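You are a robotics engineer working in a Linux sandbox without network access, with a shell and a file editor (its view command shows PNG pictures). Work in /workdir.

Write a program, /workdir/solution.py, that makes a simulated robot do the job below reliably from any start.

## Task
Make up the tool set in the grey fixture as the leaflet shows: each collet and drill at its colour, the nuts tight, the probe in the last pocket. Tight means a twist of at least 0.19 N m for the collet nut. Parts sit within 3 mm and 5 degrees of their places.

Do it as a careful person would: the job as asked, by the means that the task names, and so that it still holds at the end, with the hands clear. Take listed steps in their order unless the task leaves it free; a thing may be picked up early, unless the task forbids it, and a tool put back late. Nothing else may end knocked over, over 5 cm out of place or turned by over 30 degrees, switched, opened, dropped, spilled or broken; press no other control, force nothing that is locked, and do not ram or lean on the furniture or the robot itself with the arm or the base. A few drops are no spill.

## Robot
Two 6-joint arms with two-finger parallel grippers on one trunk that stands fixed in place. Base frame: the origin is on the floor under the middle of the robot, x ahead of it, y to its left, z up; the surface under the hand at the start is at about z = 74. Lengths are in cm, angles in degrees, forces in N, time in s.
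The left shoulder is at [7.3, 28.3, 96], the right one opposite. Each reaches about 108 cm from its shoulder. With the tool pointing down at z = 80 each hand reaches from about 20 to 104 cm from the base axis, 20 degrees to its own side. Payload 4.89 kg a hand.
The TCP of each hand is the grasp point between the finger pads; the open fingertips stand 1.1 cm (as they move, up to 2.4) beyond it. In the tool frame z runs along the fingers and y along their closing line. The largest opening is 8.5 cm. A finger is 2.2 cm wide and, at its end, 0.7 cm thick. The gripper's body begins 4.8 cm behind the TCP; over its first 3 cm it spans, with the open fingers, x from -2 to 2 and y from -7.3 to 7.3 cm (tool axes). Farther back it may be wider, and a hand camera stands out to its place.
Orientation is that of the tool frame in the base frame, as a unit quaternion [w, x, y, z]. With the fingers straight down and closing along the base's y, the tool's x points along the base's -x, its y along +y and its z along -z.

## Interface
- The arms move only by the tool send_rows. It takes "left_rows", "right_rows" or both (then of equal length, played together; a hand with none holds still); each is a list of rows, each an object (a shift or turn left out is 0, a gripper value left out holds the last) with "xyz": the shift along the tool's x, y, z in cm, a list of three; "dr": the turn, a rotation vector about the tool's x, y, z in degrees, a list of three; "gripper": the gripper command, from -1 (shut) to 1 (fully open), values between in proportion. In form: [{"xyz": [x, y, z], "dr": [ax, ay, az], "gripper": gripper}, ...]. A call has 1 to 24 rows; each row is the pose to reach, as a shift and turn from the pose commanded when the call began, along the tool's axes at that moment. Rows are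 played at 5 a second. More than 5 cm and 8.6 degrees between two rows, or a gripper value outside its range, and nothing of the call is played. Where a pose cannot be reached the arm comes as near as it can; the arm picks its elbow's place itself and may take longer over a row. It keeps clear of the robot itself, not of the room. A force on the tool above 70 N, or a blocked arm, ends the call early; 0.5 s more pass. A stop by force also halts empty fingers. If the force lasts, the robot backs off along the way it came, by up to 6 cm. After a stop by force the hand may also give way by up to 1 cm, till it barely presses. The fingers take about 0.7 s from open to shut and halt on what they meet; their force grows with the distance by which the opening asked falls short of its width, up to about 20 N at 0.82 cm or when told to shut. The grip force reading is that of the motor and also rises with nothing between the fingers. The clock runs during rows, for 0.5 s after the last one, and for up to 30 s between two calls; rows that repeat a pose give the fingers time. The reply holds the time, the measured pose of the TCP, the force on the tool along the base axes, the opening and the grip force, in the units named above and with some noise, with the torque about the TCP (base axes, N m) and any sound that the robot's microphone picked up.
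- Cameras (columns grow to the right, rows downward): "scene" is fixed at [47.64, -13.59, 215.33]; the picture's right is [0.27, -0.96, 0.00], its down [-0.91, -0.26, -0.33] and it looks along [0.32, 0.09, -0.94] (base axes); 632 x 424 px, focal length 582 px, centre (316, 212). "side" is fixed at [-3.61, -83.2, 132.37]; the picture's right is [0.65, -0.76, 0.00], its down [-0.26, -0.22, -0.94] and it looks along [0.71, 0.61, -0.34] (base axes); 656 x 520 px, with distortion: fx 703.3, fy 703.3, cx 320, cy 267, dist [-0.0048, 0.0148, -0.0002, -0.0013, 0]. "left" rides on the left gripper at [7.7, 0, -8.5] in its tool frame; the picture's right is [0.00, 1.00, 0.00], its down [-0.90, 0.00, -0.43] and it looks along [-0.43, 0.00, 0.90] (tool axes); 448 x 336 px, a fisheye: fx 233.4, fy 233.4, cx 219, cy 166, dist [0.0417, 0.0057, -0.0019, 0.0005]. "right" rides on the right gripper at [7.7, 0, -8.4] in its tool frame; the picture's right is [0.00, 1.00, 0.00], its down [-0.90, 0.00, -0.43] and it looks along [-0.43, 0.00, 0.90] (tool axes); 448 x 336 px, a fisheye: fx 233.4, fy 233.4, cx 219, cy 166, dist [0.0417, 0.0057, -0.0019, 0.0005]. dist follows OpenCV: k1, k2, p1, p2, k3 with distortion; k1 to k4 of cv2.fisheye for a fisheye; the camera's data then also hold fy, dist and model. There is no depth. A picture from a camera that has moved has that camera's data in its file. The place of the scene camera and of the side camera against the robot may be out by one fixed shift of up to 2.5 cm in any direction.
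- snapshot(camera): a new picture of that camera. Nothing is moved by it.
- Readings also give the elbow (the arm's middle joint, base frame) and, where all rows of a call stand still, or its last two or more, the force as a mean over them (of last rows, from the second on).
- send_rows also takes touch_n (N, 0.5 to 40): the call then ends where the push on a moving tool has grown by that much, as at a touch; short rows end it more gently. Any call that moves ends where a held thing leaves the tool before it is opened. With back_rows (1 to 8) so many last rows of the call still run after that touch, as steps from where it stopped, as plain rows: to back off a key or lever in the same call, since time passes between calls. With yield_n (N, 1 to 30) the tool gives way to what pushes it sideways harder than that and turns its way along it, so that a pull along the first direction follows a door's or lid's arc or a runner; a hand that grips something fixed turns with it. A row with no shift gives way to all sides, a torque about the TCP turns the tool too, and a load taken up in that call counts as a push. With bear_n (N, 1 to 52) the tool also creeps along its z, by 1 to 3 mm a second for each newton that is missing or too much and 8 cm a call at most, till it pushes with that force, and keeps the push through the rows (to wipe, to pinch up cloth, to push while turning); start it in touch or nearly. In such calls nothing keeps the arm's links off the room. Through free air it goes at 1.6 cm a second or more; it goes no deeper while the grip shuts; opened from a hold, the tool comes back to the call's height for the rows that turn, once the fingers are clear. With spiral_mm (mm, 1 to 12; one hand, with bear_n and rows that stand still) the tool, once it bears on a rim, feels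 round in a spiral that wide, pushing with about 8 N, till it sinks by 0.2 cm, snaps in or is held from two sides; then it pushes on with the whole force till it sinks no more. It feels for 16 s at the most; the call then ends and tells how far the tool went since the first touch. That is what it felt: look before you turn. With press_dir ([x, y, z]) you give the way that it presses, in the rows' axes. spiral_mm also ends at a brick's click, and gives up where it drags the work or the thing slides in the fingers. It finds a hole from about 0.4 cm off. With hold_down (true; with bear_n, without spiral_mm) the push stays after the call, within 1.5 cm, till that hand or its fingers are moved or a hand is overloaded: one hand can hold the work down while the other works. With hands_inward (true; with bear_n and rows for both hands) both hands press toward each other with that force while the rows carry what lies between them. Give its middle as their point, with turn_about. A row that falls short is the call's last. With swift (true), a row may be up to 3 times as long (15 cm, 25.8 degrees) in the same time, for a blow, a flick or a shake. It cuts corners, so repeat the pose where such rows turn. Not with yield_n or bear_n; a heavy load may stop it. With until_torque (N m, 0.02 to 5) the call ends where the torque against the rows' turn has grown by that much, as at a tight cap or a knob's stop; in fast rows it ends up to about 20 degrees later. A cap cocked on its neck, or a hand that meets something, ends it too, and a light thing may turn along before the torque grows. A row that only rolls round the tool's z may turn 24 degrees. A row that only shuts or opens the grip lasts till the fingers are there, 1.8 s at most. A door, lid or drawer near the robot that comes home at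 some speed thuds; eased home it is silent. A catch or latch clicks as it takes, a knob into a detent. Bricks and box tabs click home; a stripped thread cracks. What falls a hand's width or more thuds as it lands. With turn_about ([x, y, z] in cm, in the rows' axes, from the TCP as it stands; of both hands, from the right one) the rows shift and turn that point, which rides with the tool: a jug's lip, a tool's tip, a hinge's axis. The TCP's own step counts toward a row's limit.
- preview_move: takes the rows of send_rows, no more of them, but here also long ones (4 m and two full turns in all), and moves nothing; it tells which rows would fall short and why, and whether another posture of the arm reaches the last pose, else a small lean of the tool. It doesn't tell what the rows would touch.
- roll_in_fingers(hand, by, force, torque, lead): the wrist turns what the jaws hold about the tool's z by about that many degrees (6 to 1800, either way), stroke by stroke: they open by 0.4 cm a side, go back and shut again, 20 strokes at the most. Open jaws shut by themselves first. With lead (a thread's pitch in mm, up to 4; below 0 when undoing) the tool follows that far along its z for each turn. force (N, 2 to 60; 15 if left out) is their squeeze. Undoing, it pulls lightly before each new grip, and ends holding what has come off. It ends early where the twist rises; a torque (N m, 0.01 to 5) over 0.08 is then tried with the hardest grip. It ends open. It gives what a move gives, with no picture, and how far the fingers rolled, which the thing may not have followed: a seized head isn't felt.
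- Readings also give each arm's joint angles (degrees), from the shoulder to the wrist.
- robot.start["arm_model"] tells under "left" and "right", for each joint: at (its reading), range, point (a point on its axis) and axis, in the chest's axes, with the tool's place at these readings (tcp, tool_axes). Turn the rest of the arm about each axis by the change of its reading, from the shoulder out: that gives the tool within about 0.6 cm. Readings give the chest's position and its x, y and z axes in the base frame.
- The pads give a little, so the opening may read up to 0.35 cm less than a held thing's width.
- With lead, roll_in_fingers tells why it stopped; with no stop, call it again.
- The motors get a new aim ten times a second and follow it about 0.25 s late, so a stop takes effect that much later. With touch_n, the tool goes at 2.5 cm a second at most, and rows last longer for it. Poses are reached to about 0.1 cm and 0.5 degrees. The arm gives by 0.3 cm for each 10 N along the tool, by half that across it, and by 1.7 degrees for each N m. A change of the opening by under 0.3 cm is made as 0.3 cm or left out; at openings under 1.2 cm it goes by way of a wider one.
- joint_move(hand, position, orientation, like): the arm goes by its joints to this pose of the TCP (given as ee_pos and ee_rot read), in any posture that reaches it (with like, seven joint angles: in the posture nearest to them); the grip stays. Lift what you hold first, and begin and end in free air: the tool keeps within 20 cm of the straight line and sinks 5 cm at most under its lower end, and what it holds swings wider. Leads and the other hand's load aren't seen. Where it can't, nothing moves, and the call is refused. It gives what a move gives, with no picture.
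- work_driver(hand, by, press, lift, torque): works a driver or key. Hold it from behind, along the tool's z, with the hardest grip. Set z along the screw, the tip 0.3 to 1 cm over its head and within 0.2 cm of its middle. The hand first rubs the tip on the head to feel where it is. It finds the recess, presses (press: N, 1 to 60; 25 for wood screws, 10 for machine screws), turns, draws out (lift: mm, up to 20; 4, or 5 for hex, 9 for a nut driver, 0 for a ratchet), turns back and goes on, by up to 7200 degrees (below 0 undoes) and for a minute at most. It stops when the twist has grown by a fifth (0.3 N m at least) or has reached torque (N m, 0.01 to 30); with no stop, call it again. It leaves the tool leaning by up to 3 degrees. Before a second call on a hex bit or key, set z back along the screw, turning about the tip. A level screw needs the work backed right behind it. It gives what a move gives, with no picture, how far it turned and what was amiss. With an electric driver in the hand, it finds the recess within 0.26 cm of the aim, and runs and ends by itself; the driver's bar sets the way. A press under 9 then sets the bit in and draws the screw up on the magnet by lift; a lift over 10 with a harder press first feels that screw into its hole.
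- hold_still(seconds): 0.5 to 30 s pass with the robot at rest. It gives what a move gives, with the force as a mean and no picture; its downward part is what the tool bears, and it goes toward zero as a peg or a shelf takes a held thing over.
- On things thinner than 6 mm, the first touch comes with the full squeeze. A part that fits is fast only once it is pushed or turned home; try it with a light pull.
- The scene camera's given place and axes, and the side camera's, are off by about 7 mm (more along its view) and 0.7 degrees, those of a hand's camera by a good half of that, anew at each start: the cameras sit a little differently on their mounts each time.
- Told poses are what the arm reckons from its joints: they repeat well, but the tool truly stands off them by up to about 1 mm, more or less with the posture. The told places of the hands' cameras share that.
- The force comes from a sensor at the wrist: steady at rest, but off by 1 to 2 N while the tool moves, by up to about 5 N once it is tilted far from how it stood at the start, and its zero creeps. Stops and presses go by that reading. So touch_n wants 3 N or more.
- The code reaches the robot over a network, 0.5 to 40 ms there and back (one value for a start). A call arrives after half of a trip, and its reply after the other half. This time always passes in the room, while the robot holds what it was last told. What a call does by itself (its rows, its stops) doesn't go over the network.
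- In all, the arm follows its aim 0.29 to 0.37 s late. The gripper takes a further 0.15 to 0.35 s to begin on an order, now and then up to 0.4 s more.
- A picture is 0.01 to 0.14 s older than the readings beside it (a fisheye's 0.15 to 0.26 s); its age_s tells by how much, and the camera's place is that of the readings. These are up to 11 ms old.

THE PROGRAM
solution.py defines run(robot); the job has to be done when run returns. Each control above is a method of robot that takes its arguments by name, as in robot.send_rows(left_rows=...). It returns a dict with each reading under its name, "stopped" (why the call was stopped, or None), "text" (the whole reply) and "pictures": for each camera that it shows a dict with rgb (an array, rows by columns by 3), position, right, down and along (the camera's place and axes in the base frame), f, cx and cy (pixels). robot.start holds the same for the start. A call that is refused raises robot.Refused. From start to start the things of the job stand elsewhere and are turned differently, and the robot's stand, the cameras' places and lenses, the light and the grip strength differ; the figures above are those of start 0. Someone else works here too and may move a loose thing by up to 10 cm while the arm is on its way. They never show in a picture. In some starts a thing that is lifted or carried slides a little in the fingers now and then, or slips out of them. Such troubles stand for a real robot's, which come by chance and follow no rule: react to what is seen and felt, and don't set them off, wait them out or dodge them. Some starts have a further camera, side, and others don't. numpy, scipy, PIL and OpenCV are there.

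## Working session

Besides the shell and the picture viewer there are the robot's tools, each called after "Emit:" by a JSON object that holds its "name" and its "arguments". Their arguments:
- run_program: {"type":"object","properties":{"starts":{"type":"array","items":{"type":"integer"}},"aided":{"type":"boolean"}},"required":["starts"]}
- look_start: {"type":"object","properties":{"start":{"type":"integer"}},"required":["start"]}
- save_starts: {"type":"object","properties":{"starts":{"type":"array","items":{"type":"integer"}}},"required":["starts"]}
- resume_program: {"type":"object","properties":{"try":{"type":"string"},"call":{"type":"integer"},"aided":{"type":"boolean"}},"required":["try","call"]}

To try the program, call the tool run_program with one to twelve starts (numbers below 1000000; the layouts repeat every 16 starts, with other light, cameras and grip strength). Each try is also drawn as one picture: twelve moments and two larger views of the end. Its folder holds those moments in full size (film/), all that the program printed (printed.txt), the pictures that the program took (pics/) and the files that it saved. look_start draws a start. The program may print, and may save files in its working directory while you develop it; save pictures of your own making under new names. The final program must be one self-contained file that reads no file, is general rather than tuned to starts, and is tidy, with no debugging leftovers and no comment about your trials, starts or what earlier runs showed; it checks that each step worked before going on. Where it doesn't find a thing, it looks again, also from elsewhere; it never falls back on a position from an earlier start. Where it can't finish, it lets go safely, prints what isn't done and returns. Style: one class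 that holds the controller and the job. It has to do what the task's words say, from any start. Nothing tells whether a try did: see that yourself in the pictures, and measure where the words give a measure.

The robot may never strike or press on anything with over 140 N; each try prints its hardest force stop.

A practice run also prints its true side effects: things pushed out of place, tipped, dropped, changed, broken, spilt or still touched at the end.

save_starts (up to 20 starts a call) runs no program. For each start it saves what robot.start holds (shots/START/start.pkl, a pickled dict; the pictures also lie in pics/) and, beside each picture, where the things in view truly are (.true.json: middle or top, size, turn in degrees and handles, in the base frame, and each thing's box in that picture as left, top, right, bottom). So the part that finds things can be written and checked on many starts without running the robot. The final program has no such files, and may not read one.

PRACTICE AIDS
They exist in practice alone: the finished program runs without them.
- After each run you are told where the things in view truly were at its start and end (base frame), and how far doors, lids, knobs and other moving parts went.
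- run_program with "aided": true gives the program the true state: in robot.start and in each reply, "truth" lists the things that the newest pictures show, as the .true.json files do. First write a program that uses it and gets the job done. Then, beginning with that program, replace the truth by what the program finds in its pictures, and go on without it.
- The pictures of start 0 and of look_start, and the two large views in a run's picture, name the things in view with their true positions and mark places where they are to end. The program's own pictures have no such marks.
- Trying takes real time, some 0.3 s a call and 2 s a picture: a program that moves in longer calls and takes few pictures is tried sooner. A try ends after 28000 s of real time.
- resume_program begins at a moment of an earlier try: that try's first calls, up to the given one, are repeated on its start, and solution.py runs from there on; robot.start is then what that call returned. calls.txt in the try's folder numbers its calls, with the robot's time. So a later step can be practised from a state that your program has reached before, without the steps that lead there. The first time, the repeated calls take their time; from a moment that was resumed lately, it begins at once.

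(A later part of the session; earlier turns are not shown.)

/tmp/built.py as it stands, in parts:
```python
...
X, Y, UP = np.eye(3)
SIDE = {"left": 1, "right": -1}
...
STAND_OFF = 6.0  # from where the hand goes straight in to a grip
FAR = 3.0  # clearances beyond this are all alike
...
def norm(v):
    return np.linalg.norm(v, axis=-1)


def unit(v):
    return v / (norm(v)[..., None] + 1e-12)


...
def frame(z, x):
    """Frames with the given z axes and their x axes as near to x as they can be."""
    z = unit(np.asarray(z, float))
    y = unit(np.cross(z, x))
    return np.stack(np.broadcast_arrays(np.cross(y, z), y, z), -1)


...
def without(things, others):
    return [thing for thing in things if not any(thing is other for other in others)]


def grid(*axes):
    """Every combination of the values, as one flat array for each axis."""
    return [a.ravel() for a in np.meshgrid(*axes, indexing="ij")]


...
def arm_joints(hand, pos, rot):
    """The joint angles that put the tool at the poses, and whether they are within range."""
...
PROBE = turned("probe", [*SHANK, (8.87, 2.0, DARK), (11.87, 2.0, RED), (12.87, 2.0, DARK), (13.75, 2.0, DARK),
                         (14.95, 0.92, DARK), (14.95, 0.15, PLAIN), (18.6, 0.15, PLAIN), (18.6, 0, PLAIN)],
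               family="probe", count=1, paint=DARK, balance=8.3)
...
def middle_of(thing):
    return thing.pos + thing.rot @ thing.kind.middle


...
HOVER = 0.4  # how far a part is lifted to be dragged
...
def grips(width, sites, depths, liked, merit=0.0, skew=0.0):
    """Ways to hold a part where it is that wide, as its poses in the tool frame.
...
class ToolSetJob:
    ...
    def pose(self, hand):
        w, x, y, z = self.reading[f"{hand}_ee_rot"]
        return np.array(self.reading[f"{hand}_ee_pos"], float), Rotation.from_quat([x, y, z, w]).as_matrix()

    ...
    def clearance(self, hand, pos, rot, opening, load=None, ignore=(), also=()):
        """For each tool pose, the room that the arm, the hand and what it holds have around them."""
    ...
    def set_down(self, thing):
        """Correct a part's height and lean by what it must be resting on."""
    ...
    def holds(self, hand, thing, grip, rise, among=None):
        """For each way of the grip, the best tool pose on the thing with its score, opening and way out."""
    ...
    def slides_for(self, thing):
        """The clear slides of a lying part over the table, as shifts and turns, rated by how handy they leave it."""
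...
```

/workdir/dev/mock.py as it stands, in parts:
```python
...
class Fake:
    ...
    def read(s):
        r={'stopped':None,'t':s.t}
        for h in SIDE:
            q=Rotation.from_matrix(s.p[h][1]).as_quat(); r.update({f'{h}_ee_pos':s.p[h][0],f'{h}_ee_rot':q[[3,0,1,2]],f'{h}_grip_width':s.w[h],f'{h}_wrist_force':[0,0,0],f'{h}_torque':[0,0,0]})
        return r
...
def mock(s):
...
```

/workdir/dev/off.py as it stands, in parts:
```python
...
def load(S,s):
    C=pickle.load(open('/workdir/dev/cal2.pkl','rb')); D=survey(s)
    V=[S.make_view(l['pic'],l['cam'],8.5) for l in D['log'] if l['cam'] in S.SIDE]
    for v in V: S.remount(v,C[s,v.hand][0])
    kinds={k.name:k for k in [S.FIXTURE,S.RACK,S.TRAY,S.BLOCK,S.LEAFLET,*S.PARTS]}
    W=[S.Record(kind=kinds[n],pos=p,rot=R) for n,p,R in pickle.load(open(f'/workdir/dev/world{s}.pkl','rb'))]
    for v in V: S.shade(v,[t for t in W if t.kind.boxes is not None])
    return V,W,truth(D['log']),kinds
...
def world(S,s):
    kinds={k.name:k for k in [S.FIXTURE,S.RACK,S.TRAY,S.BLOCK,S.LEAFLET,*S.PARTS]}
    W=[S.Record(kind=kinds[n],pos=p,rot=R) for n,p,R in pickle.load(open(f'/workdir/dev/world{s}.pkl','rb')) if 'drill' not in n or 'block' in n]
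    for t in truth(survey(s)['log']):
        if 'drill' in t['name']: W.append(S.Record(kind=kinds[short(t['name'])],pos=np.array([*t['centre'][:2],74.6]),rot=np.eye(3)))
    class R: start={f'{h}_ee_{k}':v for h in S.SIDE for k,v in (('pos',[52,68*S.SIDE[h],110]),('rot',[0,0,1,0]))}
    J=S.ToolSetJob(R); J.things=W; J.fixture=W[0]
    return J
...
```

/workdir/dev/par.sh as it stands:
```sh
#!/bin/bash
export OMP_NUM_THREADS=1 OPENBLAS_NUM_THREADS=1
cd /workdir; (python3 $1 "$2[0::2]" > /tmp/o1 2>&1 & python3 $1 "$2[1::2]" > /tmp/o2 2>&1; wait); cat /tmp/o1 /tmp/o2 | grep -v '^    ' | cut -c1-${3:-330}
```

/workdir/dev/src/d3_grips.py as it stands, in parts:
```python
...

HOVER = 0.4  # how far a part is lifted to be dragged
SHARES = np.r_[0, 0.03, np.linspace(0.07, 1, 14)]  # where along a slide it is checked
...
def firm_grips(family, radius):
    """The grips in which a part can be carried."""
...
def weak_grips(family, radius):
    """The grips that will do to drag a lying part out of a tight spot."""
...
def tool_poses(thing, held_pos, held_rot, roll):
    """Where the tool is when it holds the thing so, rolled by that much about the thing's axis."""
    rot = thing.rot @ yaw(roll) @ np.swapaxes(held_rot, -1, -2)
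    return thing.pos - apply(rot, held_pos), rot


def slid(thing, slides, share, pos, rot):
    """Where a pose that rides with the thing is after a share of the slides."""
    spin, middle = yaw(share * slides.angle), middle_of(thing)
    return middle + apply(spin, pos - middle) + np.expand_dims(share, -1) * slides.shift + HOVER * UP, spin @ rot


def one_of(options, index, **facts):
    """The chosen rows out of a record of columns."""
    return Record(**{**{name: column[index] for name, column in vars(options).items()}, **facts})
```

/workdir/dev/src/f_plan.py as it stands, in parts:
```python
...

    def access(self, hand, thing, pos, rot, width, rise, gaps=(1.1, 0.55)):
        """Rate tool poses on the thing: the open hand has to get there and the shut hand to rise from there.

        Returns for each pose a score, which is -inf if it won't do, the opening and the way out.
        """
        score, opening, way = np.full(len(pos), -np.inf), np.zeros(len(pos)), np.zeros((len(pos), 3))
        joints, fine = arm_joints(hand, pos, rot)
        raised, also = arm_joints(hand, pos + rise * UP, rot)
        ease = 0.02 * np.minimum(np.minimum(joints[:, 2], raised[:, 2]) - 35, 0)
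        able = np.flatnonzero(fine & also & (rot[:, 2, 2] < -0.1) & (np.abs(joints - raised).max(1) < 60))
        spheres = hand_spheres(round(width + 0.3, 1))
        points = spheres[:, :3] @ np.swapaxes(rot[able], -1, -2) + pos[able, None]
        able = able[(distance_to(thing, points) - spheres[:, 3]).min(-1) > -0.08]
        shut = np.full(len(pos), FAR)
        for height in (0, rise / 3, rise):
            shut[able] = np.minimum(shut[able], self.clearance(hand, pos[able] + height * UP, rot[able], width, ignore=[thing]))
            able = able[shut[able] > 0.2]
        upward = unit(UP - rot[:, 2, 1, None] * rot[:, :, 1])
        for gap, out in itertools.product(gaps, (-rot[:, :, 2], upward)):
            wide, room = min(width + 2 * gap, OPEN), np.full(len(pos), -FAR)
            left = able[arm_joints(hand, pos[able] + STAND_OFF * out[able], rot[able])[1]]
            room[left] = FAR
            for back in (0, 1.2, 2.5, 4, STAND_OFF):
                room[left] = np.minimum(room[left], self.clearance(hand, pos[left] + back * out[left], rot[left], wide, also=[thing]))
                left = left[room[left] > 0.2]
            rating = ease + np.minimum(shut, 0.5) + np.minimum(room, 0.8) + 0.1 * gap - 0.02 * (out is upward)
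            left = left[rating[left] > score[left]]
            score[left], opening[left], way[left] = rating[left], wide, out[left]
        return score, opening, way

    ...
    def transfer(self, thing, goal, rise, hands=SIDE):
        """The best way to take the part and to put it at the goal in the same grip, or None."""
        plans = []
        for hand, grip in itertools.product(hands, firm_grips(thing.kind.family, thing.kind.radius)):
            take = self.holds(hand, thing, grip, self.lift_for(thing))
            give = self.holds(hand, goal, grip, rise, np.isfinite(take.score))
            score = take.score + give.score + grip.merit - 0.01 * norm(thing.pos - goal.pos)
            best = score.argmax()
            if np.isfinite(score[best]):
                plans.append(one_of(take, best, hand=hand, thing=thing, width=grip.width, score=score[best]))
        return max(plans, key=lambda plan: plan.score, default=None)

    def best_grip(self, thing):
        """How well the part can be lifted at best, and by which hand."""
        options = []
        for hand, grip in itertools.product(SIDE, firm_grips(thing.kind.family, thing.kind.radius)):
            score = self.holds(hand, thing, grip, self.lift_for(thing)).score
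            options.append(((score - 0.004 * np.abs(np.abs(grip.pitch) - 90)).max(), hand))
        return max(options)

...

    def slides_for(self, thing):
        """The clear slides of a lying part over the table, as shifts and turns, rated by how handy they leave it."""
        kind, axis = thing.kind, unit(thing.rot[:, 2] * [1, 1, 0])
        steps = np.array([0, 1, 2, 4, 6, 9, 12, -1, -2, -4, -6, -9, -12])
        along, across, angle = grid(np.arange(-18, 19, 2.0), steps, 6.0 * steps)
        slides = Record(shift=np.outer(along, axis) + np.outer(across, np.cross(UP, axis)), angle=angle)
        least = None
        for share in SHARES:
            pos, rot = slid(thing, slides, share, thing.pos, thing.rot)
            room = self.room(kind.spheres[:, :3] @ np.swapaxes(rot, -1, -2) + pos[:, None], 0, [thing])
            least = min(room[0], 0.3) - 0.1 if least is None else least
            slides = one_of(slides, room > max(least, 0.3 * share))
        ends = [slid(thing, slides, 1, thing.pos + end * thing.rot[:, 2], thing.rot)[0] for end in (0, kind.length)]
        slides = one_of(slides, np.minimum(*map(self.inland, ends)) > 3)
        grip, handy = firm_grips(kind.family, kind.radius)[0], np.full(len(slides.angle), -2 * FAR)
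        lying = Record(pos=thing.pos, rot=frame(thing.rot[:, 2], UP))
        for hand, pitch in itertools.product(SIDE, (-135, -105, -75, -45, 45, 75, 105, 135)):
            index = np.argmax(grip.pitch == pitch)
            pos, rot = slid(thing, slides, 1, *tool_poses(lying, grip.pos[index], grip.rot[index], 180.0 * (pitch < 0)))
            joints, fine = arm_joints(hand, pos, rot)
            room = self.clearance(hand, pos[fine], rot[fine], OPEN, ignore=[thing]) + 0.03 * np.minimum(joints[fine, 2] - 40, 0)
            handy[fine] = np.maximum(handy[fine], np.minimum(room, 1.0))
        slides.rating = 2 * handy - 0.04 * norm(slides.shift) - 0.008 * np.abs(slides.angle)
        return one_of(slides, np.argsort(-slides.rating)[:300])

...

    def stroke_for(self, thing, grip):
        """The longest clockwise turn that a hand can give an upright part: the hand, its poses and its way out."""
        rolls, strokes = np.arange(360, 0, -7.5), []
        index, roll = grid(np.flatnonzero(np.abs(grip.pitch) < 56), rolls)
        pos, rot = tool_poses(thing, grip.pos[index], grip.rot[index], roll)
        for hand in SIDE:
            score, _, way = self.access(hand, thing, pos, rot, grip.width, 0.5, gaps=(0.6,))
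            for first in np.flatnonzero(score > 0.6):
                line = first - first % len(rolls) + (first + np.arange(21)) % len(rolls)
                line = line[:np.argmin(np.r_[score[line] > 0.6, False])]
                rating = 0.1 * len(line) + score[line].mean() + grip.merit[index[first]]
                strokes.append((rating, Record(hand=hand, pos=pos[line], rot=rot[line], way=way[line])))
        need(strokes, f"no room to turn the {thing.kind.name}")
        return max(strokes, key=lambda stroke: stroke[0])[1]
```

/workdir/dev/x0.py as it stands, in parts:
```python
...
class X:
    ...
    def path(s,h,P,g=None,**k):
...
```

View /workdir/v/a.png

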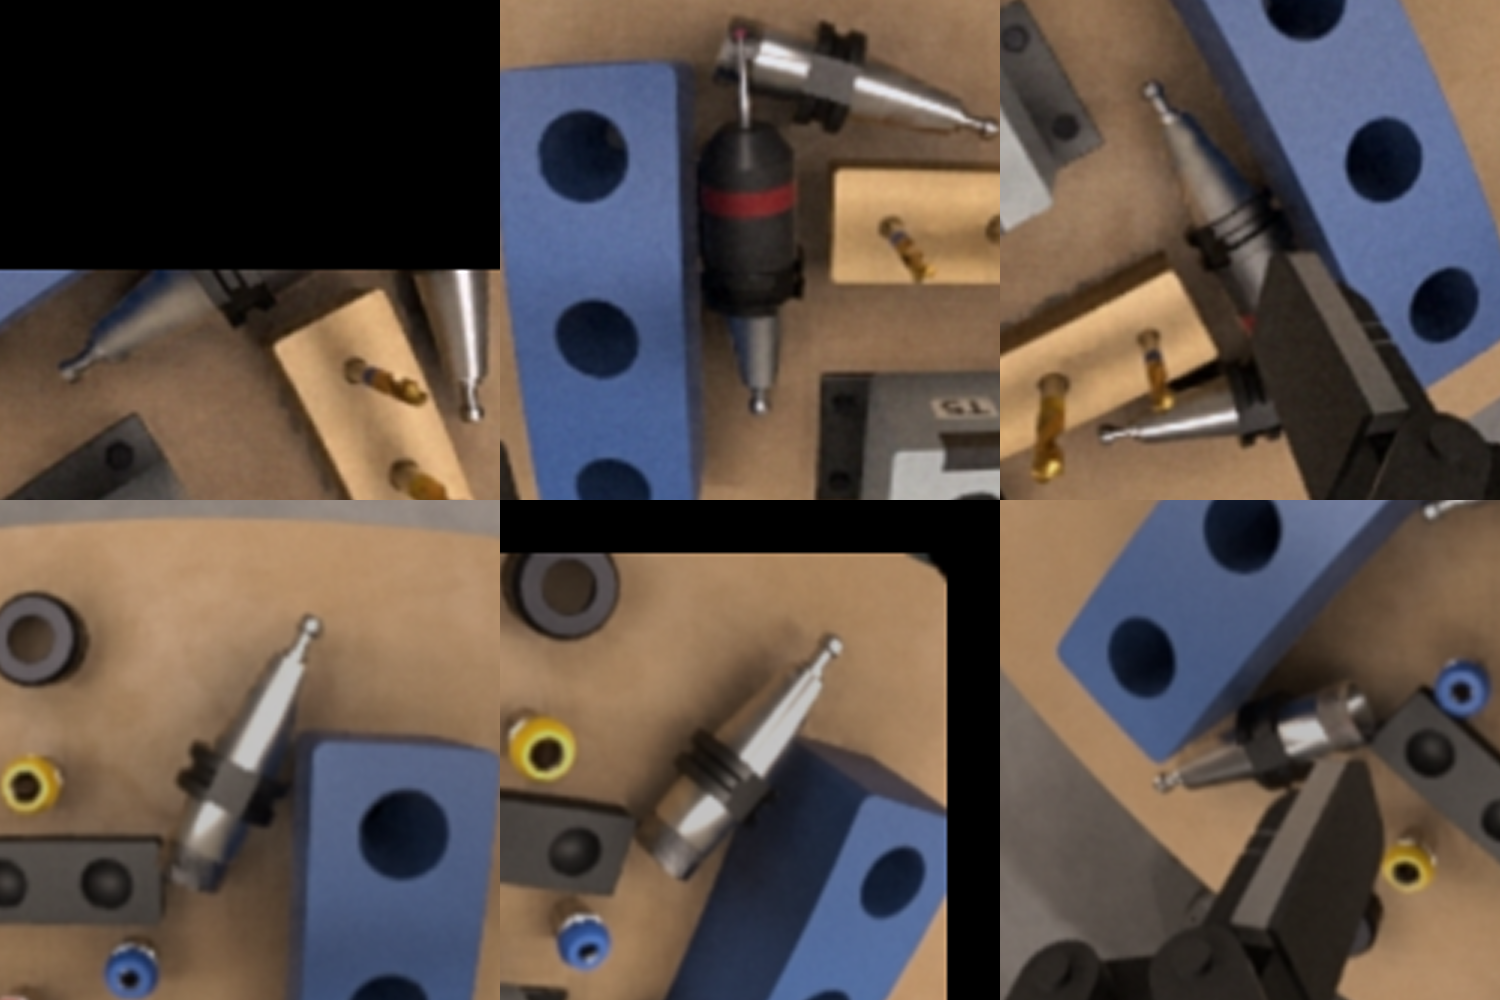

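```bash
cd /workdir; export OMP_NUM_THREADS=1; cat > /tmp/t2.py <<'E'
import sys; sys.path.insert(0,'/workdir/dev')
from mock import *
for s,i,rm in eval(sys.argv[1]):
    J,R,st=mock(s); t=J.things[i]; J.things=without(J.things,[J.things[k] for k in rm])
    sl=J.slides_for(t); print(s,t.kind.name,'slides',len(sl.angle),sl.rating[:3],sl.shift[:3,:2].ravel(),sl.angle[:3])
    acc=J.access; J.access=lambda *a: acc(*a,gaps=(0.55,0.3))
    for w,sites in [(4.6,[7.9]),(2.95,[5.4]),(2.35,[3.4]),(1.9,[1.8]),(1.1,[-0.2,0.4]),(4.0 if t.kind is PROBE else 3.16,[10.2,11.5,12.8,13.6])]:
        for skew in (0,-12,12,-24,24,-36,36,-48,48):
            g=grips(w,sites,[1.5,1.9,2.2],90,0,skew)
            k=J.holds('right',t,g,HOVER); n=np.isfinite(k.score).sum()
            if n:
                b=k.score.argmax(); print('  ',w,skew,n,f'best {k.score[b]:.2f} pitch {g.pitch[b]} roll {np.degrees(np.arcsin(k.rot[b][2,1])):.0f} open {k.opening[b]-g.span:.1f}',k.pos[b])
E
dev/par.sh /tmp/t2.py "[(3,11,[]),(3,17,[11]),(7,17,[]),(7,17,[9])]"; cat /tmp/o1 /tmp/o2 | grep '^   '; python3 - <<'E'
import sys; sys.path.insert(0,'/workdir/dev')
from mock import *
for s in (3,7): print([(i,t.kind.name,middle_of(t).round()) for i,t in enumerate(world(S,s).things) if t.kind.length>12])
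E
```

```text
3 holder slides 0 [] [] []
   4.6 0 7 best 0.54 pitch 105.0 roll -30 open 1.1 [ 75.35 -50.01  78.12]
   4.6 -12 9 best 0.71 pitch 90.0 roll -29 open 1.1 [ 75.17 -50.55  78.17]
   4.6 12 9 best 0.71 pitch -90.0 roll 29 open 1.1 [ 75.17 -50.55  78.17]
   4.6 -24 12 best 1.07 pitch 75.0 roll -21 open 1.1 [ 75.53 -51.18  78.31]
   4.6 24 18 best 1.07 pitch -90.0 roll 21 open 1.1 [ 75.42 -50.62  78.3 ]
   4.6 -36 17 best 1.10 pitch 90.0 roll -19 open 1.1 [ 75.53 -50.64  78.02]
   4.6 36 20 best 1.10 pitch -90.0 roll 19 open 1.1 [ 75.53 -50.64  78.02]
   4.6 -48 25 best 1.14 pitch 105.0 roll -16 open -0.8 [ 75.17 -50.15  78.08]
   4.6 48 24 best 1.14 pitch -105.0 roll 16 open -0.8 [ 75.17 -50.15  78.08]
   2.95 0 22 best 0.57 pitch 90.0 roll -15 open 0.6 [ 76.31 -48.27  78.44]
   2.95 -12 1 best 0.21 pitch 135.0 roll -29 open 0.6 [ 76.23 -46.65  77.53]
   2.95 12 1 best 0.14 pitch 135.0 roll -29 open 0.6 [ 76.77 -46.8   77.86]
   2.95 -48 2 best 0.88 pitch -135.0 roll 23 open 1.1 [ 77.1  -47.39  78.28]
   2.95 48 3 best 0.89 pitch 135.0 roll -23 open 1.1 [ 77.1  -47.39  78.28]
   2.35 0 28 best 0.62 pitch -75.0 roll 37 open 1.1 [ 75.97 -46.69  78.03]
   2.35 -12 19 best 0.62 pitch -75.0 roll 29 open 1.1 [ 76.1  -46.72  78.13]
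   2.35 12 20 best 0.62 pitch 75.0 roll -29 open 1.1 [ 76.1  -46.72  78.13]
   2.35 -24 13 best 0.55 pitch -75.0 roll 27 open 1.1 [ 76.02 -46.65  78.07]
   2.35 24 14 best 0.55 pitch 75.0 roll -27 open 1.1 [ 76.02 -46.65  78.07]
   2.35 -36 2 best 0.56 pitch -120.0 roll 34 open 1.1 [ 76.73 -45.38  78.18]
   2.35 36 4 best 0.56 pitch 120.0 roll -34 open 1.1 [ 76.73 -45.38  78.18]
   2.35 -48 3 best 0.81 pitch -135.0 roll 23 open 1.1 [ 77.6  -45.46  78.32]
   2.35 48 5 best 0.81 pitch 135.0 roll -23 open 1.1 [ 77.6  -45.46  78.32]
   1.9 0 25 best 0.52 pitch -75.0 roll 45 open 1.1 [ 76.18 -45.09  77.88]
   1.9 -12 20 best 0.58 pitch -75.0 roll 36 open 1.1 [ 76.29 -45.11  77.99]
   1.9 12 22 best 0.58 pitch 75.0 roll -36 open 1.1 [ 76.29 -45.11  77.99]
   1.9 -24 14 best 0.52 pitch -60.0 roll 27 open 1.1 [ 76.22 -45.55  77.8 ]
   1.9 24 15 best 0.52 pitch 60.0 roll -27 open 1.1 [ 76.22 -45.55  77.8 ]
   1.9 -36 4 best 0.45 pitch -120.0 roll 34 open 1.1 [ 77.13 -43.84  78.21]
   1.9 36 7 best 0.46 pitch 135.0 roll -39 open 1.1 [ 77.43 -43.53  78.09]
   1.9 -48 3 best 0.92 pitch -135.0 roll 31 open 1.1 [ 77.52 -43.78  78.27]
   1.9 48 5 best 0.92 pitch 135.0 roll -31 open 1.1 [ 77.52 -43.78  78.27]
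   1.1 0 22 best 0.45 pitch -75.0 roll 52 open 1.1 [ 76.35 -43.68  77.7 ]
   1.1 -12 19 best 0.39 pitch -75.0 roll 43 open 1.1 [ 76.45 -43.7   77.83]
   1.1 12 19 best 0.39 pitch 75.0 roll -43 open 1.1 [ 76.45 -43.7   77.83]
   1.1 -24 15 best 0.33 pitch -105.0 roll 51 open 0.6 [ 76.74 -42.04  77.7 ]
   1.1 24 15 best 0.33 pitch 105.0 roll -51 open 0.6 [ 76.74 -42.04  77.7 ]
   1.1 -36 4 best 0.32 pitch -75.0 roll 29 open 1.1 [ 76.65 -43.03  77.9 ]
   1.1 36 7 best 0.37 pitch 135.0 roll -44 open 1.1 [ 77.58 -42.12  78.01]
   1.1 -48 5 best 0.62 pitch -135.0 roll 34 open 1.1 [ 77.79 -41.79  78.23]
   1.1 48 9 best 0.64 pitch 150.0 roll -37 open 1.1 [ 77.99 -42.21  78.17]
   3.16 -48 29 best 0.96 pitch 50.0 roll -25 open 1.1 [ 75.23 -53.92  78.18]
   3.16 48 38 best 0.96 pitch -50.0 roll 25 open 1.1 [ 75.23 -53.92  78.18]
7 probe slides 0 [] [] []
   4.6 -48 2 best 0.43 pitch 135.0 roll 21 open -0.8 [ 88.19 -31.9   78.35]
   4.6 48 2 best 0.43 pitch -135.0 roll -21 open -0.8 [ 88.19 -31.9   78.35]
   2.95 48 3 best 0.43 pitch 135.0 roll -21 open 0.6 [ 85.69 -31.83  78.5 ]
   2.35 0 3 best 0.87 pitch -105.0 roll -8 open 1.1 [ 84.19 -31.44  78.76]
   2.35 -12 5 best 0.83 pitch -120.0 roll -1 open 1.1 [ 83.68 -31.47  78.59]
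   2.35 12 5 best 0.83 pitch 120.0 roll 1 open 1.1 [ 83.68 -31.47  78.59]
   2.35 -24 3 best 0.75 pitch 105.0 roll 12 open 1.1 [ 84.25 -31.4   78.76]
   2.35 24 3 best 0.75 pitch -105.0 roll -12 open 1.1 [ 84.25 -31.4   78.76]
   2.35 -36 3 best 0.64 pitch 90.0 roll 10 open 1.1 [ 84.73 -31.36  78.07]
   2.35 36 3 best 0.64 pitch -90.0 roll -10 open 1.1 [ 84.73 -31.36  78.07]
   2.35 -48 1 best 0.20 pitch -150.0 roll 32 open 1.1 [ 83.44 -31.93  78.47]
   2.35 48 4 best 0.80 pitch 150.0 roll -29 open 1.1 [ 83.46 -31.7   78.49]
   1.9 0 9 best 0.98 pitch -105.0 roll -8 open 1.1 [ 82.74 -31.46  78.18]
   1.9 -12 10 best 0.89 pitch -105.0 roll -8 open 1.1 [ 82.75 -31.38  78.17]
   1.9 12 13 best 0.89 pitch 105.0 roll 8 open 1.1 [ 82.75 -31.38  78.17]
   1.9 -24 3 best 0.89 pitch -105.0 roll -1 open 1.1 [ 82.65 -31.41  78.87]
   1.9 24 3 best 0.89 pitch 105.0 roll 1 open 1.1 [ 82.65 -31.41  78.87]
   1.9 -36 1 best 0.82 pitch -120.0 roll 10 open 1.1 [ 82.27 -31.49  78.78]
   1.9 36 1 best 0.82 pitch 120.0 roll -10 open 1.1 [ 82.27 -31.49  78.78]
   1.9 -48 5 best 1.04 pitch -135.0 roll 21 open 1.1 [ 82.1  -31.64  78.72]
   1.9 48 5 best 1.04 pitch 135.0 roll -21 open 1.1 [ 82.1  -31.64  78.72]
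   1.1 -48 3 best 0.68 pitch -120.0 roll 12 open 1.1 [ 80.43 -31.5   78.95]
   1.1 48 3 best 0.68 pitch 120.0 roll -12 open 1.1 [ 80.43 -31.5   78.95]
   4.0 -36 1 best 0.56 pitch -105.0 roll -8 open 1.1 [ 94.49 -31.64  78.09]
   4.0 36 1 best 0.56 pitch 105.0 roll 8 open 1.1 [ 94.49 -31.64  78.09]
3 probe slides 77 [-0.38 -1.02 -1.72] [17.99  0.61 17.99  0.61 17.96  1.61] [-12.  -6. -12.]
   2.95 0 2 best 0.38 pitch 90.0 roll -30 open 0.6 [ 87.83 -52.76  77.82]
   2.35 0 2 best 0.43 pitch 75.0 roll -30 open 1.1 [ 89.22 -52.75  77.5 ]
   2.35 -12 1 best 0.40 pitch 75.0 roll -27 open 0.6 [ 89.25 -52.85  77.56]
   2.35 12 1 best 0.40 pitch -75.0 roll 27 open 0.6 [ 89.25 -52.85  77.56]
   4.0 0 8 best 0.16 pitch 60.0 roll -59 open 1.1 [ 78.49 -52.54  78.53]
   4.0 -12 31 best 0.38 pitch 75.0 roll -53 open 1.1 [ 79.06 -52.39  78.64]
   4.0 12 22 best 0.35 pitch -50.0 roll 59 open 1.1 [ 78.21 -52.75  78.54]
   4.0 -24 50 best 0.54 pitch 25.0 roll -53 open 0.6 [ 77.83 -53.52  78.73]
   4.0 24 39 best 0.54 pitch -25.0 roll 53 open 0.6 [ 77.83 -53.52  78.73]
   4.0 -36 74 best 0.82 pitch 30.0 roll -42 open 1.1 [ 78.16 -53.43  79.02]
   4.0 36 56 best 0.82 pitch -30.0 roll 42 open 1.1 [ 78.16 -53.43  79.02]
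   4.0 -48 95 best 0.97 pitch 45.0 roll -29 open 0.1 [ 80.76 -53.11  78.85]
   4.0 48 64 best 0.97 pitch -45.0 roll 29 open 0.1 [ 78.7  -53.18  79.22]
7 probe slides 0 [] [] []
   4.6 -48 2 best 0.43 pitch 135.0 roll 21 open -0.8 [ 88.19 -31.9   78.35]
   4.6 48 2 best 0.43 pitch -135.0 roll -21 open -0.8 [ 88.19 -31.9   78.35]
   2.95 48 3 best 0.43 pitch 135.0 roll -21 open 0.6 [ 85.69 -31.83  78.5 ]
   2.35 0 3 best 0.87 pitch -105.0 roll -8 open 1.1 [ 84.19 -31.44  78.76]
   2.35 -12 5 best 0.83 pitch -120.0 roll -1 open 1.1 [ 83.68 -31.47  78.59]
   2.35 12 5 best 0.83 pitch 120.0 roll 1 open 1.1 [ 83.68 -31.47  78.59]
   2.35 -24 3 best 0.75 pitch 105.0 roll 12 open 1.1 [ 84.25 -31.4   78.76]
   2.35 24 3 best 0.75 pitch -105.0 roll -12 open 1.1 [ 84.25 -31.4   78.76]
   2.35 -36 3 best 0.64 pitch 90.0 roll 10 open 1.1 [ 84.73 -31.36  78.07]
   2.35 36 3 best 0.64 pitch -90.0 roll -10 open 1.1 [ 84.73 -31.36  78.07]
   2.35 -48 1 best 0.20 pitch -150.0 roll 32 open 1.1 [ 83.44 -31.93  78.47]
   2.35 48 4 best 0.80 pitch 150.0 roll -29 open 1.1 [ 83.46 -31.7   78.49]
   1.9 0 9 best 0.98 pitch -105.0 roll -8 open 1.1 [ 82.74 -31.46  78.18]
   1.9 -12 10 best 0.89 pitch -105.0 roll -8 open 1.1 [ 82.75 -31.38  78.17]
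   1.9 12 13 best 0.89 pitch 105.0 roll 8 open 1.1 [ 82.75 -31.38  78.17]
   1.9 -24 3 best 0.89 pitch -105.0 roll -1 open 1.1 [ 82.65 -31.41  78.87]
   1.9 24 3 best 0.89 pitch 105.0 roll 1 open 1.1 [ 82.65 -31.41  78.87]
   1.9 -36 1 best 0.82 pitch -120.0 roll 10 open 1.1 [ 82.27 -31.49  78.78]
   1.9 36 1 best 0.82 pitch 120.0 roll -10 open 1.1 [ 82.27 -31.49  78.78]
   1.9 -48 5 best 1.04 pitch -135.0 roll 21 open 1.1 [ 82.1  -31.64  78.72]
   1.9 48 5 best 1.04 pitch 135.0 roll -21 open 1.1 [ 82.1  -31.64  78.72]
   1.1 -48 3 best 0.68 pitch -120.0 roll 12 open 1.1 [ 80.43 -31.5   78.95]
   1.1 48 3 best 0.68 pitch 120.0 roll -12 open 1.1 [ 80.43 -31.5   78.95]
   4.0 -36 1 best 0.56 pitch -105.0 roll -8 open 1.1 [ 94.49 -31.64  78.09]
   4.0 36 1 best 0.56 pitch 105.0 roll 8 open 1.1 [ 94.49 -31.64  78.09]
   4.6 0 7 best 0.54 pitch 105.0 roll -30 open 1.1 [ 75.35 -50.01  78.12]
   4.6 -12 9 best 0.71 pitch 90.0 roll -29 open 1.1 [ 75.17 -50.55  78.17]
   4.6 12 9 best 0.71 pitch -90.0 roll 29 open 1.1 [ 75.17 -50.55  78.17]
   4.6 -24 12 best 1.07 pitch 75.0 roll -21 open 1.1 [ 75.53 -51.18  78.31]
   4.6 24 18 best 1.07 pitch -90.0 roll 21 open 1.1 [ 75.42 -50.62  78.3 ]
   4.6 -36 17 best 1.10 pitch 90.0 roll -19 open 1.1 [ 75.53 -50.64  78.02]
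   4.6 36 20 best 1.10 pitch -90.0 roll 19 open 1.1 [ 75.53 -50.64  78.02]
   4.6 -48 25 best 1.14 pitch 105.0 roll -16 open -0.8 [ 75.17 -50.15  78.08]
   4.6 48 24 best 1.14 pitch -105.0 roll 16 open -0.8 [ 75.17 -50.15  78.08]
   2.95 0 22 best 0.57 pitch 90.0 roll -15 open 0.6 [ 76.31 -48.27  78.44]
   2.95 -12 1 best 0.21 pitch 135.0 roll -29 open 0.6 [ 76.23 -46.65  77.53]
   2.95 12 1 best 0.14 pitch 135.0 roll -29 open 0.6 [ 76.77 -46.8   77.86]
   2.95 -48 2 best 0.88 pitch -135.0 roll 23 open 1.1 [ 77.1  -47.39  78.28]
   2.95 48 3 best 0.89 pitch 135.0 roll -23 open 1.1 [ 77.1  -47.39  78.28]
   2.35 0 28 best 0.62 pitch -75.0 roll 37 open 1.1 [ 75.97 -46.69  78.03]
   2.35 -12 19 best 0.62 pitch -75.0 roll 29 open 1.1 [ 76.1  -46.72  78.13]
   2.35 12 20 best 0.62 pitch 75.0 roll -29 open 1.1 [ 76.1  -46.72  78.13]
   2.35 -24 13 best 0.55 pitch -75.0 roll 27 open 1.1 [ 76.02 -46.65  78.07]
   2.35 24 14 best 0.55 pitch 75.0 roll -27 open 1.1 [ 76.02 -46.65  78.07]
   2.35 -36 2 best 0.56 pitch -120.0 roll 34 open 1.1 [ 76.73 -45.38  78.18]
   2.35 36 4 best 0.56 pitch 120.0 roll -34 open 1.1 [ 76.73 -45.38  78.18]
   2.35 -48 3 best 0.81 pitch -135.0 roll 23 open 1.1 [ 77.6  -45.46  78.32]
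   2.35 48 5 best 0.81 pitch 135.0 roll -23 open 1.1 [ 77.6  -45.46  78.32]
   1.9 0 25 best 0.52 pitch -75.0 roll 45 open 1.1 [ 76.18 -45.09  77.88]
   1.9 -12 20 best 0.58 pitch -75.0 roll 36 open 1.1 [ 76.29 -45.11  77.99]
   1.9 12 22 best 0.58 pitch 75.0 roll -36 open 1.1 [ 76.29 -45.11  77.99]
   1.9 -24 14 best 0.52 pitch -60.0 roll 27 open 1.1 [ 76.22 -45.55  77.8 ]
   1.9 24 15 best 0.52 pitch 60.0 roll -27 open 1.1 [ 76.22 -45.55  77.8 ]
   1.9 -36 4 best 0.45 pitch -120.0 roll 34 open 1.1 [ 77.13 -43.84  78.21]
   1.9 36 7 best 0.46 pitch 135.0 roll -39 open 1.1 [ 77.43 -43.53  78.09]
   1.9 -48 3 best 0.92 pitch -135.0 roll 31 open 1.1 [ 77.52 -43.78  78.27]
   1.9 48 5 best 0.92 pitch 135.0 roll -31 open 1.1 [ 77.52 -43.78  78.27]
   1.1 0 22 best 0.45 pitch -75.0 roll 52 open 1.1 [ 76.35 -43.68  77.7 ]
   1.1 -12 19 best 0.39 pitch -75.0 roll 43 open 1.1 [ 76.45 -43.7   77.83]
   1.1 12 19 best 0.39 pitch 75.0 roll -43 open 1.1 [ 76.45 -43.7   77.83]
   1.1 -24 15 best 0.33 pitch -105.0 roll 51 open 0.6 [ 76.74 -42.04  77.7 ]
   1.1 24 15 best 0.33 pitch 105.0 roll -51 open 0.6 [ 76.74 -42.04  77.7 ]
   1.1 -36 4 best 0.32 pitch -75.0 roll 29 open 1.1 [ 76.65 -43.03  77.9 ]
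   1.1 36 7 best 0.37 pitch 135.0 roll -44 open 1.1 [ 77.58 -42.12  78.01]
   1.1 -48 5 best 0.62 pitch -135.0 roll 34 open 1.1 [ 77.79 -41.79  78.23]
   1.1 48 9 best 0.64 pitch 150.0 roll -37 open 1.1 [ 77.99 -42.21  78.17]
   3.16 -48 29 best 0.96 pitch 50.0 roll -25 open 1.1 [ 75.23 -53.92  78.18]
   3.16 48 38 best 0.96 pitch -50.0 roll 25 open 1.1 [ 75.23 -53.92  78.18]
   4.6 -48 2 best 0.43 pitch 135.0 roll 21 open -0.8 [ 88.19 -31.9   78.35]
   4.6 48 2 best 0.43 pitch -135.0 roll -21 open -0.8 [ 88.19 -31.9   78.35]
   2.95 48 3 best 0.43 pitch 135.0 roll -21 open 0.6 [ 85.69 -31.83  78.5 ]
   2.35 0 3 best 0.87 pitch -105.0 roll -8 open 1.1 [ 84.19 -31.44  78.76]
   2.35 -12 5 best 0.83 pitch -120.0 roll -1 open 1.1 [ 83.68 -31.47  78.59]
   2.35 12 5 best 0.83 pitch 120.0 roll 1 open 1.1 [ 83.68 -31.47  78.59]
   2.35 -24 3 best 0.75 pitch 105.0 roll 12 open 1.1 [ 84.25 -31.4   78.76]
   2.35 24 3 best 0.75 pitch -105.0 roll -12 open 1.1 [ 84.25 -31.4   78.76]
   2.35 -36 3 best 0.64 pitch 90.0 roll 10 open 1.1 [ 84.73 -31.36  78.07]
   2.35 36 3 best 0.64 pitch -90.0 roll -10 open 1.1 [ 84.73 -31.36  78.07]
   2.35 -48 1 best 0.20 pitch -150.0 roll 32 open 1.1 [ 83.44 -31.93  78.47]
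   2.35 48 4 best 0.80 pitch 150.0 roll -29 open 1.1 [ 83.46 -31.7   78.49]
   1.9 0 9 best 0.98 pitch -105.0 roll -8 open 1.1 [ 82.74 -31.46  78.18]
   1.9 -12 10 best 0.89 pitch -105.0 roll -8 open 1.1 [ 82.75 -31.38  78.17]
   1.9 12 13 best 0.89 pitch 105.0 roll 8 open 1.1 [ 82.75 -31.38  78.17]
   1.9 -24 3 best 0.89 pitch -105.0 roll -1 open 1.1 [ 82.65 -31.41  78.87]
   1.9 24 3 best 0.89 pitch 105.0 roll 1 open 1.1 [ 82.65 -31.41  78.87]
   1.9 -36 1 best 0.82 pitch -120.0 roll 10 open 1.1 [ 82.27 -31.49  78.78]
   1.9 36 1 best 0.82 pitch 120.0 roll -10 open 1.1 [ 82.27 -31.49  78.78]
   1.9 -48 5 best 1.04 pitch -135.0 roll 21 open 1.1 [ 82.1  -31.64  78.72]
   1.9 48 5 best 1.04 pitch 135.0 roll -21 open 1.1 [ 82.1  -31.64  78.72]
   1.1 -48 3 best 0.68 pitch -120.0 roll 12 open 1.1 [ 80.43 -31.5   78.95]
   1.1 48 3 best 0.68 pitch 120.0 roll -12 open 1.1 [ 80.43 -31.5   78.95]
   4.0 -36 1 best 0.56 pitch -105.0 roll -8 open 1.1 [ 94.49 -31.64  78.09]
   4.0 36 1 best 0.56 pitch 105.0 roll 8 open 1.1 [ 94.49 -31.64  78.09]
   2.95 0 2 best 0.38 pitch 90.0 roll -30 open 0.6 [ 87.83 -52.76  77.82]
   2.35 0 2 best 0.43 pitch 75.0 roll -30 open 1.1 [ 89.22 -52.75  77.5 ]
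   2.35 -12 1 best 0.40 pitch 75.0 roll -27 open 0.6 [ 89.25 -52.85  77.56]
   2.35 12 1 best 0.40 pitch -75.0 roll 27 open 0.6 [ 89.25 -52.85  77.56]
   4.0 0 8 best 0.16 pitch 60.0 roll -59 open 1.1 [ 78.49 -52.54  78.53]
   4.0 -12 31 best 0.38 pitch 75.0 roll -53 open 1.1 [ 79.06 -52.39  78.64]
   4.0 12 22 best 0.35 pitch -50.0 roll 59 open 1.1 [ 78.21 -52.75  78.54]
   4.0 -24 50 best 0.54 pitch 25.0 roll -53 open 0.6 [ 77.83 -53.52  78.73]
   4.0 24 39 best 0.54 pitch -25.0 roll 53 open 0.6 [ 77.83 -53.52  78.73]
   4.0 -36 74 best 0.82 pitch 30.0 roll -42 open 1.1 [ 78.16 -53.43  79.02]
   4.0 36 56 best 0.82 pitch -30.0 roll 42 open 1.1 [ 78.16 -53.43  79.02]
   4.0 -48 95 best 0.97 pitch 45.0 roll -29 open 0.1 [ 80.76 -53.11  78.85]
   4.0 48 64 best 0.97 pitch -45.0 roll 29 open 0.1 [ 78.7  -53.18  79.22]
   4.6 -48 2 best 0.43 pitch 135.0 roll 21 open -0.8 [ 88.19 -31.9   78.35]
   4.6 48 2 best 0.43 pitch -135.0 roll -21 open -0.8 [ 88.19 -31.9   78.35]
   2.95 48 3 best 0.43 pitch 135.0 roll -21 open 0.6 [ 85.69 -31.83  78.5 ]
   2.35 0 3 best 0.87 pitch -105.0 roll -8 open 1.1 [ 84.19 -31.44  78.76]
   2.35 -12 5 best 0.83 pitch -120.0 roll -1 open 1.1 [ 83.68 -31.47  78.59]
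   2.35 12 5 best 0.83 pitch 120.0 roll 1 open 1.1 [ 83.68 -31.47  78.59]
   2.35 -24 3 best 0.75 pitch 105.0 roll 12 open 1.1 [ 84.25 -31.4   78.76]
   2.35 24 3 best 0.75 pitch -105.0 roll -12 open 1.1 [ 84.25 -31.4   78.76]
   2.35 -36 3 best 0.64 pitch 90.0 roll 10 open 1.1 [ 84.73 -31.36  78.07]
   2.35 36 3 best 0.64 pitch -90.0 roll -10 open 1.1 [ 84.73 -31.36  78.07]
   2.35 -48 1 best 0.20 pitch -150.0 roll 32 open 1.1 [ 83.44 -31.93  78.47]
   2.35 48 4 best 0.80 pitch 150.0 roll -29 open 1.1 [ 83.46 -31.7   78.49]
   1.9 0 9 best 0.98 pitch -105.0 roll -8 open 1.1 [ 82.74 -31.46  78.18]
   1.9 -12 10 best 0.89 pitch -105.0 roll -8 open 1.1 [ 82.75 -31.38  78.17]
   1.9 12 13 best 0.89 pitch 105.0 roll 8 open 1.1 [ 82.75 -31.38  78.17]
   1.9 -24 3 best 0.89 pitch -105.0 roll -1 open 1.1 [ 82.65 -31.41  78.87]
   1.9 24 3 best 0.89 pitch 105.0 roll 1 open 1.1 [ 82.65 -31.41  78.87]
   1.9 -36 1 best 0.82 pitch -120.0 roll 10 open 1.1 [ 82.27 -31.49  78.78]
   1.9 36 1 best 0.82 pitch 120.0 roll -10 open 1.1 [ 82.27 -31.49  78.78]
   1.9 -48 5 best 1.04 pitch -135.0 roll 21 open 1.1 [ 82.1  -31.64  78.72]
   1.9 48 5 best 1.04 pitch 135.0 roll -21 open 1.1 [ 82.1  -31.64  78.72]
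   1.1 -48 3 best 0.68 pitch -120.0 roll 12 open 1.1 [ 80.43 -31.5   78.95]
   1.1 48 3 best 0.68 pitch 120.0 roll -12 open 1.1 [ 80.43 -31.5   78.95]
   4.0 -36 1 best 0.56 pitch -105.0 roll -8 open 1.1 [ 94.49 -31.64  78.09]
   4.0 36 1 best 0.56 pitch 105.0 roll 8 open 1.1 [ 94.49 -31.64  78.09]
[(5, 'leaflet', array([126., -24., 100.])), (6, 'holder', array([103., -19.,  76.])), (7, 'holder', array([83., 19., 76.])), (9, 'holder', array([74., -2., 76.])), (11, 'holder', array([ 77., -49.,  76.])), (17, 'probe', array([ 84., -54.,  77.]))]
[(5, 'leaflet', array([121.,   3., 100.])), (6, 'holder', array([100., -38.,  76.])), (7, 'holder', array([95., 32., 76.])), (9, 'holder', array([91., 18., 76.])), (15, 'holder', array([71., 18., 76.])), (17, 'probe', array([ 91., -32.,  76.]))]
```

```bash
cd /workdir; python3 - <<'E'
p='dev/src/d3_grips.py'; s=open(p).read()
s=s.replace("HOVER = 0.4","HOVER = 0.2")
s=s.replace('''def slid(thing''','''def gripped(thing, pos, rot):
    """The thing's pose in the frame of a tool that shuts on it there."""
    site = (pos + 1.4 * rot[:, 2] - thing.pos) @ thing.rot[:, 2]
    point, axis = (thing.pos + site * thing.rot[:, 2] - pos) @ rot * [1, 0, 1], unit(thing.rot[:, 2] @ rot * [1, 0, 1])
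    return Record(kind=thing.kind, pos=point - site * axis, rot=frame(axis, np.cross(Y, axis)))


def placed(load, pos, rot):
    """Where a load is when the tool is at that pose."""
    return Record(kind=load.kind, pos=pos + rot @ load.pos, rot=rot @ load.rot)


def slid(thing''')
open(p,'w').write(s)
p='dev/src/f_plan.py'; s=open(p).read()
a=s.index("    def slides_for"); b=s.index("    def stroke_for")
s=s[:a]+'''    def clear_slides(self, thing, start, slides):
        """Those of the slides that take a part from the start pose to more room and not against anything."""
        skin = thing.kind.spheres[:, :3]
        least = self.room((skin @ thing.rot.T + thing.pos)[None], 0, [thing])[0] - 0.15
        for share in SHARES:
            pos, rot = slid(thing, slides, share, start.pos, start.rot)
            room = self.room(skin @ np.swapaxes(rot, -1, -2) + pos[:, None], 0, [thing])
            slides = one_of(slides, room > min(least + 0.5 * share, 0.15))
        return slides

    def slides_for(self, thing):
        """The clear slides of a lying part over the table, as shifts and turns, rated by how handy they leave it."""
        kind, axis = thing.kind, unit(thing.rot[:, 2] * [1, 1, 0])
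        steps = np.array([0, 1, 2, 4, 6, 9, 12, -1, -2, -4, -6, -9, -12])
        along, across, angle = grid(np.arange(-18, 19, 2.0), steps, 6.0 * steps)
        slides = Record(shift=np.outer(along, axis) + np.outer(across, np.cross(UP, axis)), angle=angle)
        slides = self.clear_slides(thing, thing, one_of(slides, norm(slides.shift) + 0.1 * np.abs(angle) > 2.5))
        ends = [slid(thing, slides, 1, thing.pos + end * kind.length * thing.rot[:, 2], thing.rot)[0] for end in (0.2, 0.7)]
        slides = one_of(slides, np.minimum(*map(self.inland, ends)) > 4)
        grip, handy = firm_grips(kind.family, kind.radius)[0], np.full(len(slides.angle), -2 * FAR)
        lying = Record(pos=thing.pos, rot=frame(thing.rot[:, 2], UP))
        for hand, pitch, roll in itertools.product(SIDE, (-135, -105, -75, -45, 45, 75, 105, 135), (-15, 15)):
            index = np.argmax(grip.pitch == pitch)
            pos, rot = slid(thing, slides, 1, *tool_poses(lying, grip.pos[index], grip.rot[index], roll + 180.0 * (pitch < 0)))
            joints, fine = arm_joints(hand, pos, rot)
            room = self.clearance(hand, pos[fine], rot[fine], grip.width + 3, ignore=[thing])
            handy[fine] = np.maximum(handy[fine], np.minimum(room, 0.8) + 0.03 * np.minimum(joints[fine, 2] - 40, 0))
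        slides.rating = 2 * handy - 0.04 * norm(slides.shift) - 0.008 * np.abs(slides.angle)
        return one_of(slides, np.argsort(-slides.rating)[:300])

    def drag_for(self, thing, hands=SIDE):
        """The best weak grip on a lying part together with the slide to give it, or None."""
        slides, plans = self.slides_for(thing), []
        for hand, grip in itertools.product(hands, weak_grips(thing.kind.family, thing.kind.radius)):
            take = self.holds(hand, thing, grip, HOVER)
            take.score += grip.merit
            plans += [one_of(take, index, hand=hand, thing=thing, grip=grip, slide=None)
                      for index in np.argsort(-take.score)[:8:3] if np.isfinite(take.score[index])]
        for plan in sorted(plans, key=lambda plan: -plan.score)[:40]:
            left = slides
            for share, back in [(1, STAND_OFF), (1, 3), (1, 0), *((share, 0) for share in SHARES[1:-1])]:
                pos, rot = slid(thing, left, share, plan.pos + back * plan.way, plan.rot)
                room = self.clearance(plan.hand, pos, rot, plan.opening if share == 1 else plan.grip.width, ignore=[thing])
                left = one_of(left, arm_joints(plan.hand, pos, rot)[1] & (room > 0.2))
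            left = self.clear_slides(thing, placed(gripped(thing, plan.pos, plan.rot), plan.pos, plan.rot), left)
            if len(left.rating):
                plan.slide, plan.score = one_of(left, 0), plan.score + left.rating[0]
        return max((plan for plan in plans if plan.slide), key=lambda plan: plan.score, default=None)

'''+s[b:]
s=s.replace("thing=thing, width=grip.width, score","thing=thing, grip=grip, score").replace("gaps=(1.1, 0.55)","gaps=(1.1, 0.5)")
open(p,'w').write(s)
E
cat > /tmp/t.py <<'E'
import sys; sys.path.insert(0,'/workdir/dev')
from mock import *
H=[(0, 9), (0, 15), (1, 16), (2, 16), (3, 6), (3, 11), (3, 17), (4, 7), (4, 10), (7, 9), (7, 15), (7, 17), (9, 9), (10, 15), (11, 11), (12, 11), (13, 9), (13, 10), (14, 10), (15, 10)]
for k in eval(sys.argv[1]):
    s,i=H[k]
    J,R,st=mock(s); t=J.things[i]; t0=time.time(); o=[]; c=middle_of(t)[:2].round()
    if (s,i)==(3,17): del J.things[11]
    for n in range(4):
        b=J.best_grip(t); o.append(f'g{b[0]:.1f}')
        if b[0]>0.6: break
        p=J.drag_for(t)
        if p is None: o.append('NONE'); break
        site=(p.pos+1.5*p.rot[:,2]-t.pos)@t.rot[:,2]
        o.append(f'[{p.hand[0]} at{site:.0f} sk{np.degrees(np.arcsin(p.rot[:,1]@t.rot[:,2])):.0f} ro{np.degrees(np.arcsin(p.rot[2,1])):.0f} {p.slide.shift[0]:.0f},{p.slide.shift[1]:.0f},{p.slide.angle:.0f} r{p.slide.rating:.1f}]')
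        u=placed(gripped(t,p.pos,p.rot),*slid(t,p.slide,1,p.pos,p.rot)); t.pos,t.rot=u.pos-HOVER*UP,u.rot; J.set_down(t)
    print(s,t.kind.name[0],c,f'{time.time()-t0:.0f}s',*o,flush=True)
E
time dev/par.sh /tmp/t.py "range(20)" 300
```

```text
0 h [94. 24.] 11s g-inf [l at3 sk-0 ro0 5,-3,-6 r1.3] g1.3
1 h [96. 28.] 7s g-inf NONE
3 h [103. -19.] 4s g-inf NONE
3 p [ 84. -54.] 6s g-inf NONE
4 p [ 96. -24.] 8s g-inf [r at-0 sk0 ro-15 6,-0,-12 r0.9] g1.2
7 h [71. 18.] 9s g-inf [l at-0 sk-0 ro-0 -4,-0,-36 r1.1] g1.3
9 h [102.  26.] 7s g-inf [l at13 sk0 ro-22 -2,2,-6 r1.4] g1.1
11 p [ 91. -27.] 16s g-inf [r at3 sk-0 ro0 4,-1,-6 r1.4] g1.3
13 h [102.  24.] 16s g-inf [l at8 sk-12 ro-3 -0,-1,-24 r1.4] g1.3
14 h [67. 22.] 33s g0.5 [l at2 sk0 ro0 -2,-2,0 r1.5] g1.2
0 h [ 88. -27.] 9s g-inf [r at13 sk-0 ro22 10,-0,-36 r0.9] g1.3
2 h [91. 17.] 10s g-inf [l at2 sk-0 ro23 4,-0,0 r-1.4] g0.9
3 h [ 77. -49.] 5s g-inf NONE
4 h [101.  21.] 9s g-inf [l at11 sk-0 ro22 -1,4,12 r1.2] g1.1
7 h [91. 18.] 7s g-inf [l at11 sk-0 ro-22 2,0,6 r1.3] g1.1
7 p [ 91. -32.] 6s g-inf NONE
10 h [89. 21.] 29s g-inf [l at-0 sk-0 ro-0 -6,-0,0 r-1.6] g0.5 [l at2 sk-0 ro-0 -2,-1,-12 r0.0] g1.0
12 p [ 90. -28.] 20s g-inf [r at3 sk0 ro-0 6,-1,0 r1.4] g1.3
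13 h [67. 39.] 23s g-inf [l at-0 sk-0 ro-0 -3,1,-12 r1.4] g1.2
15 h [ 74. -21.] 20s g-inf [r at-0 sk-0 ro0 -3,-0,0 r1.5] g1.3
real	2m18.610s
user	4m9.583s
sys	0m6.266s
```

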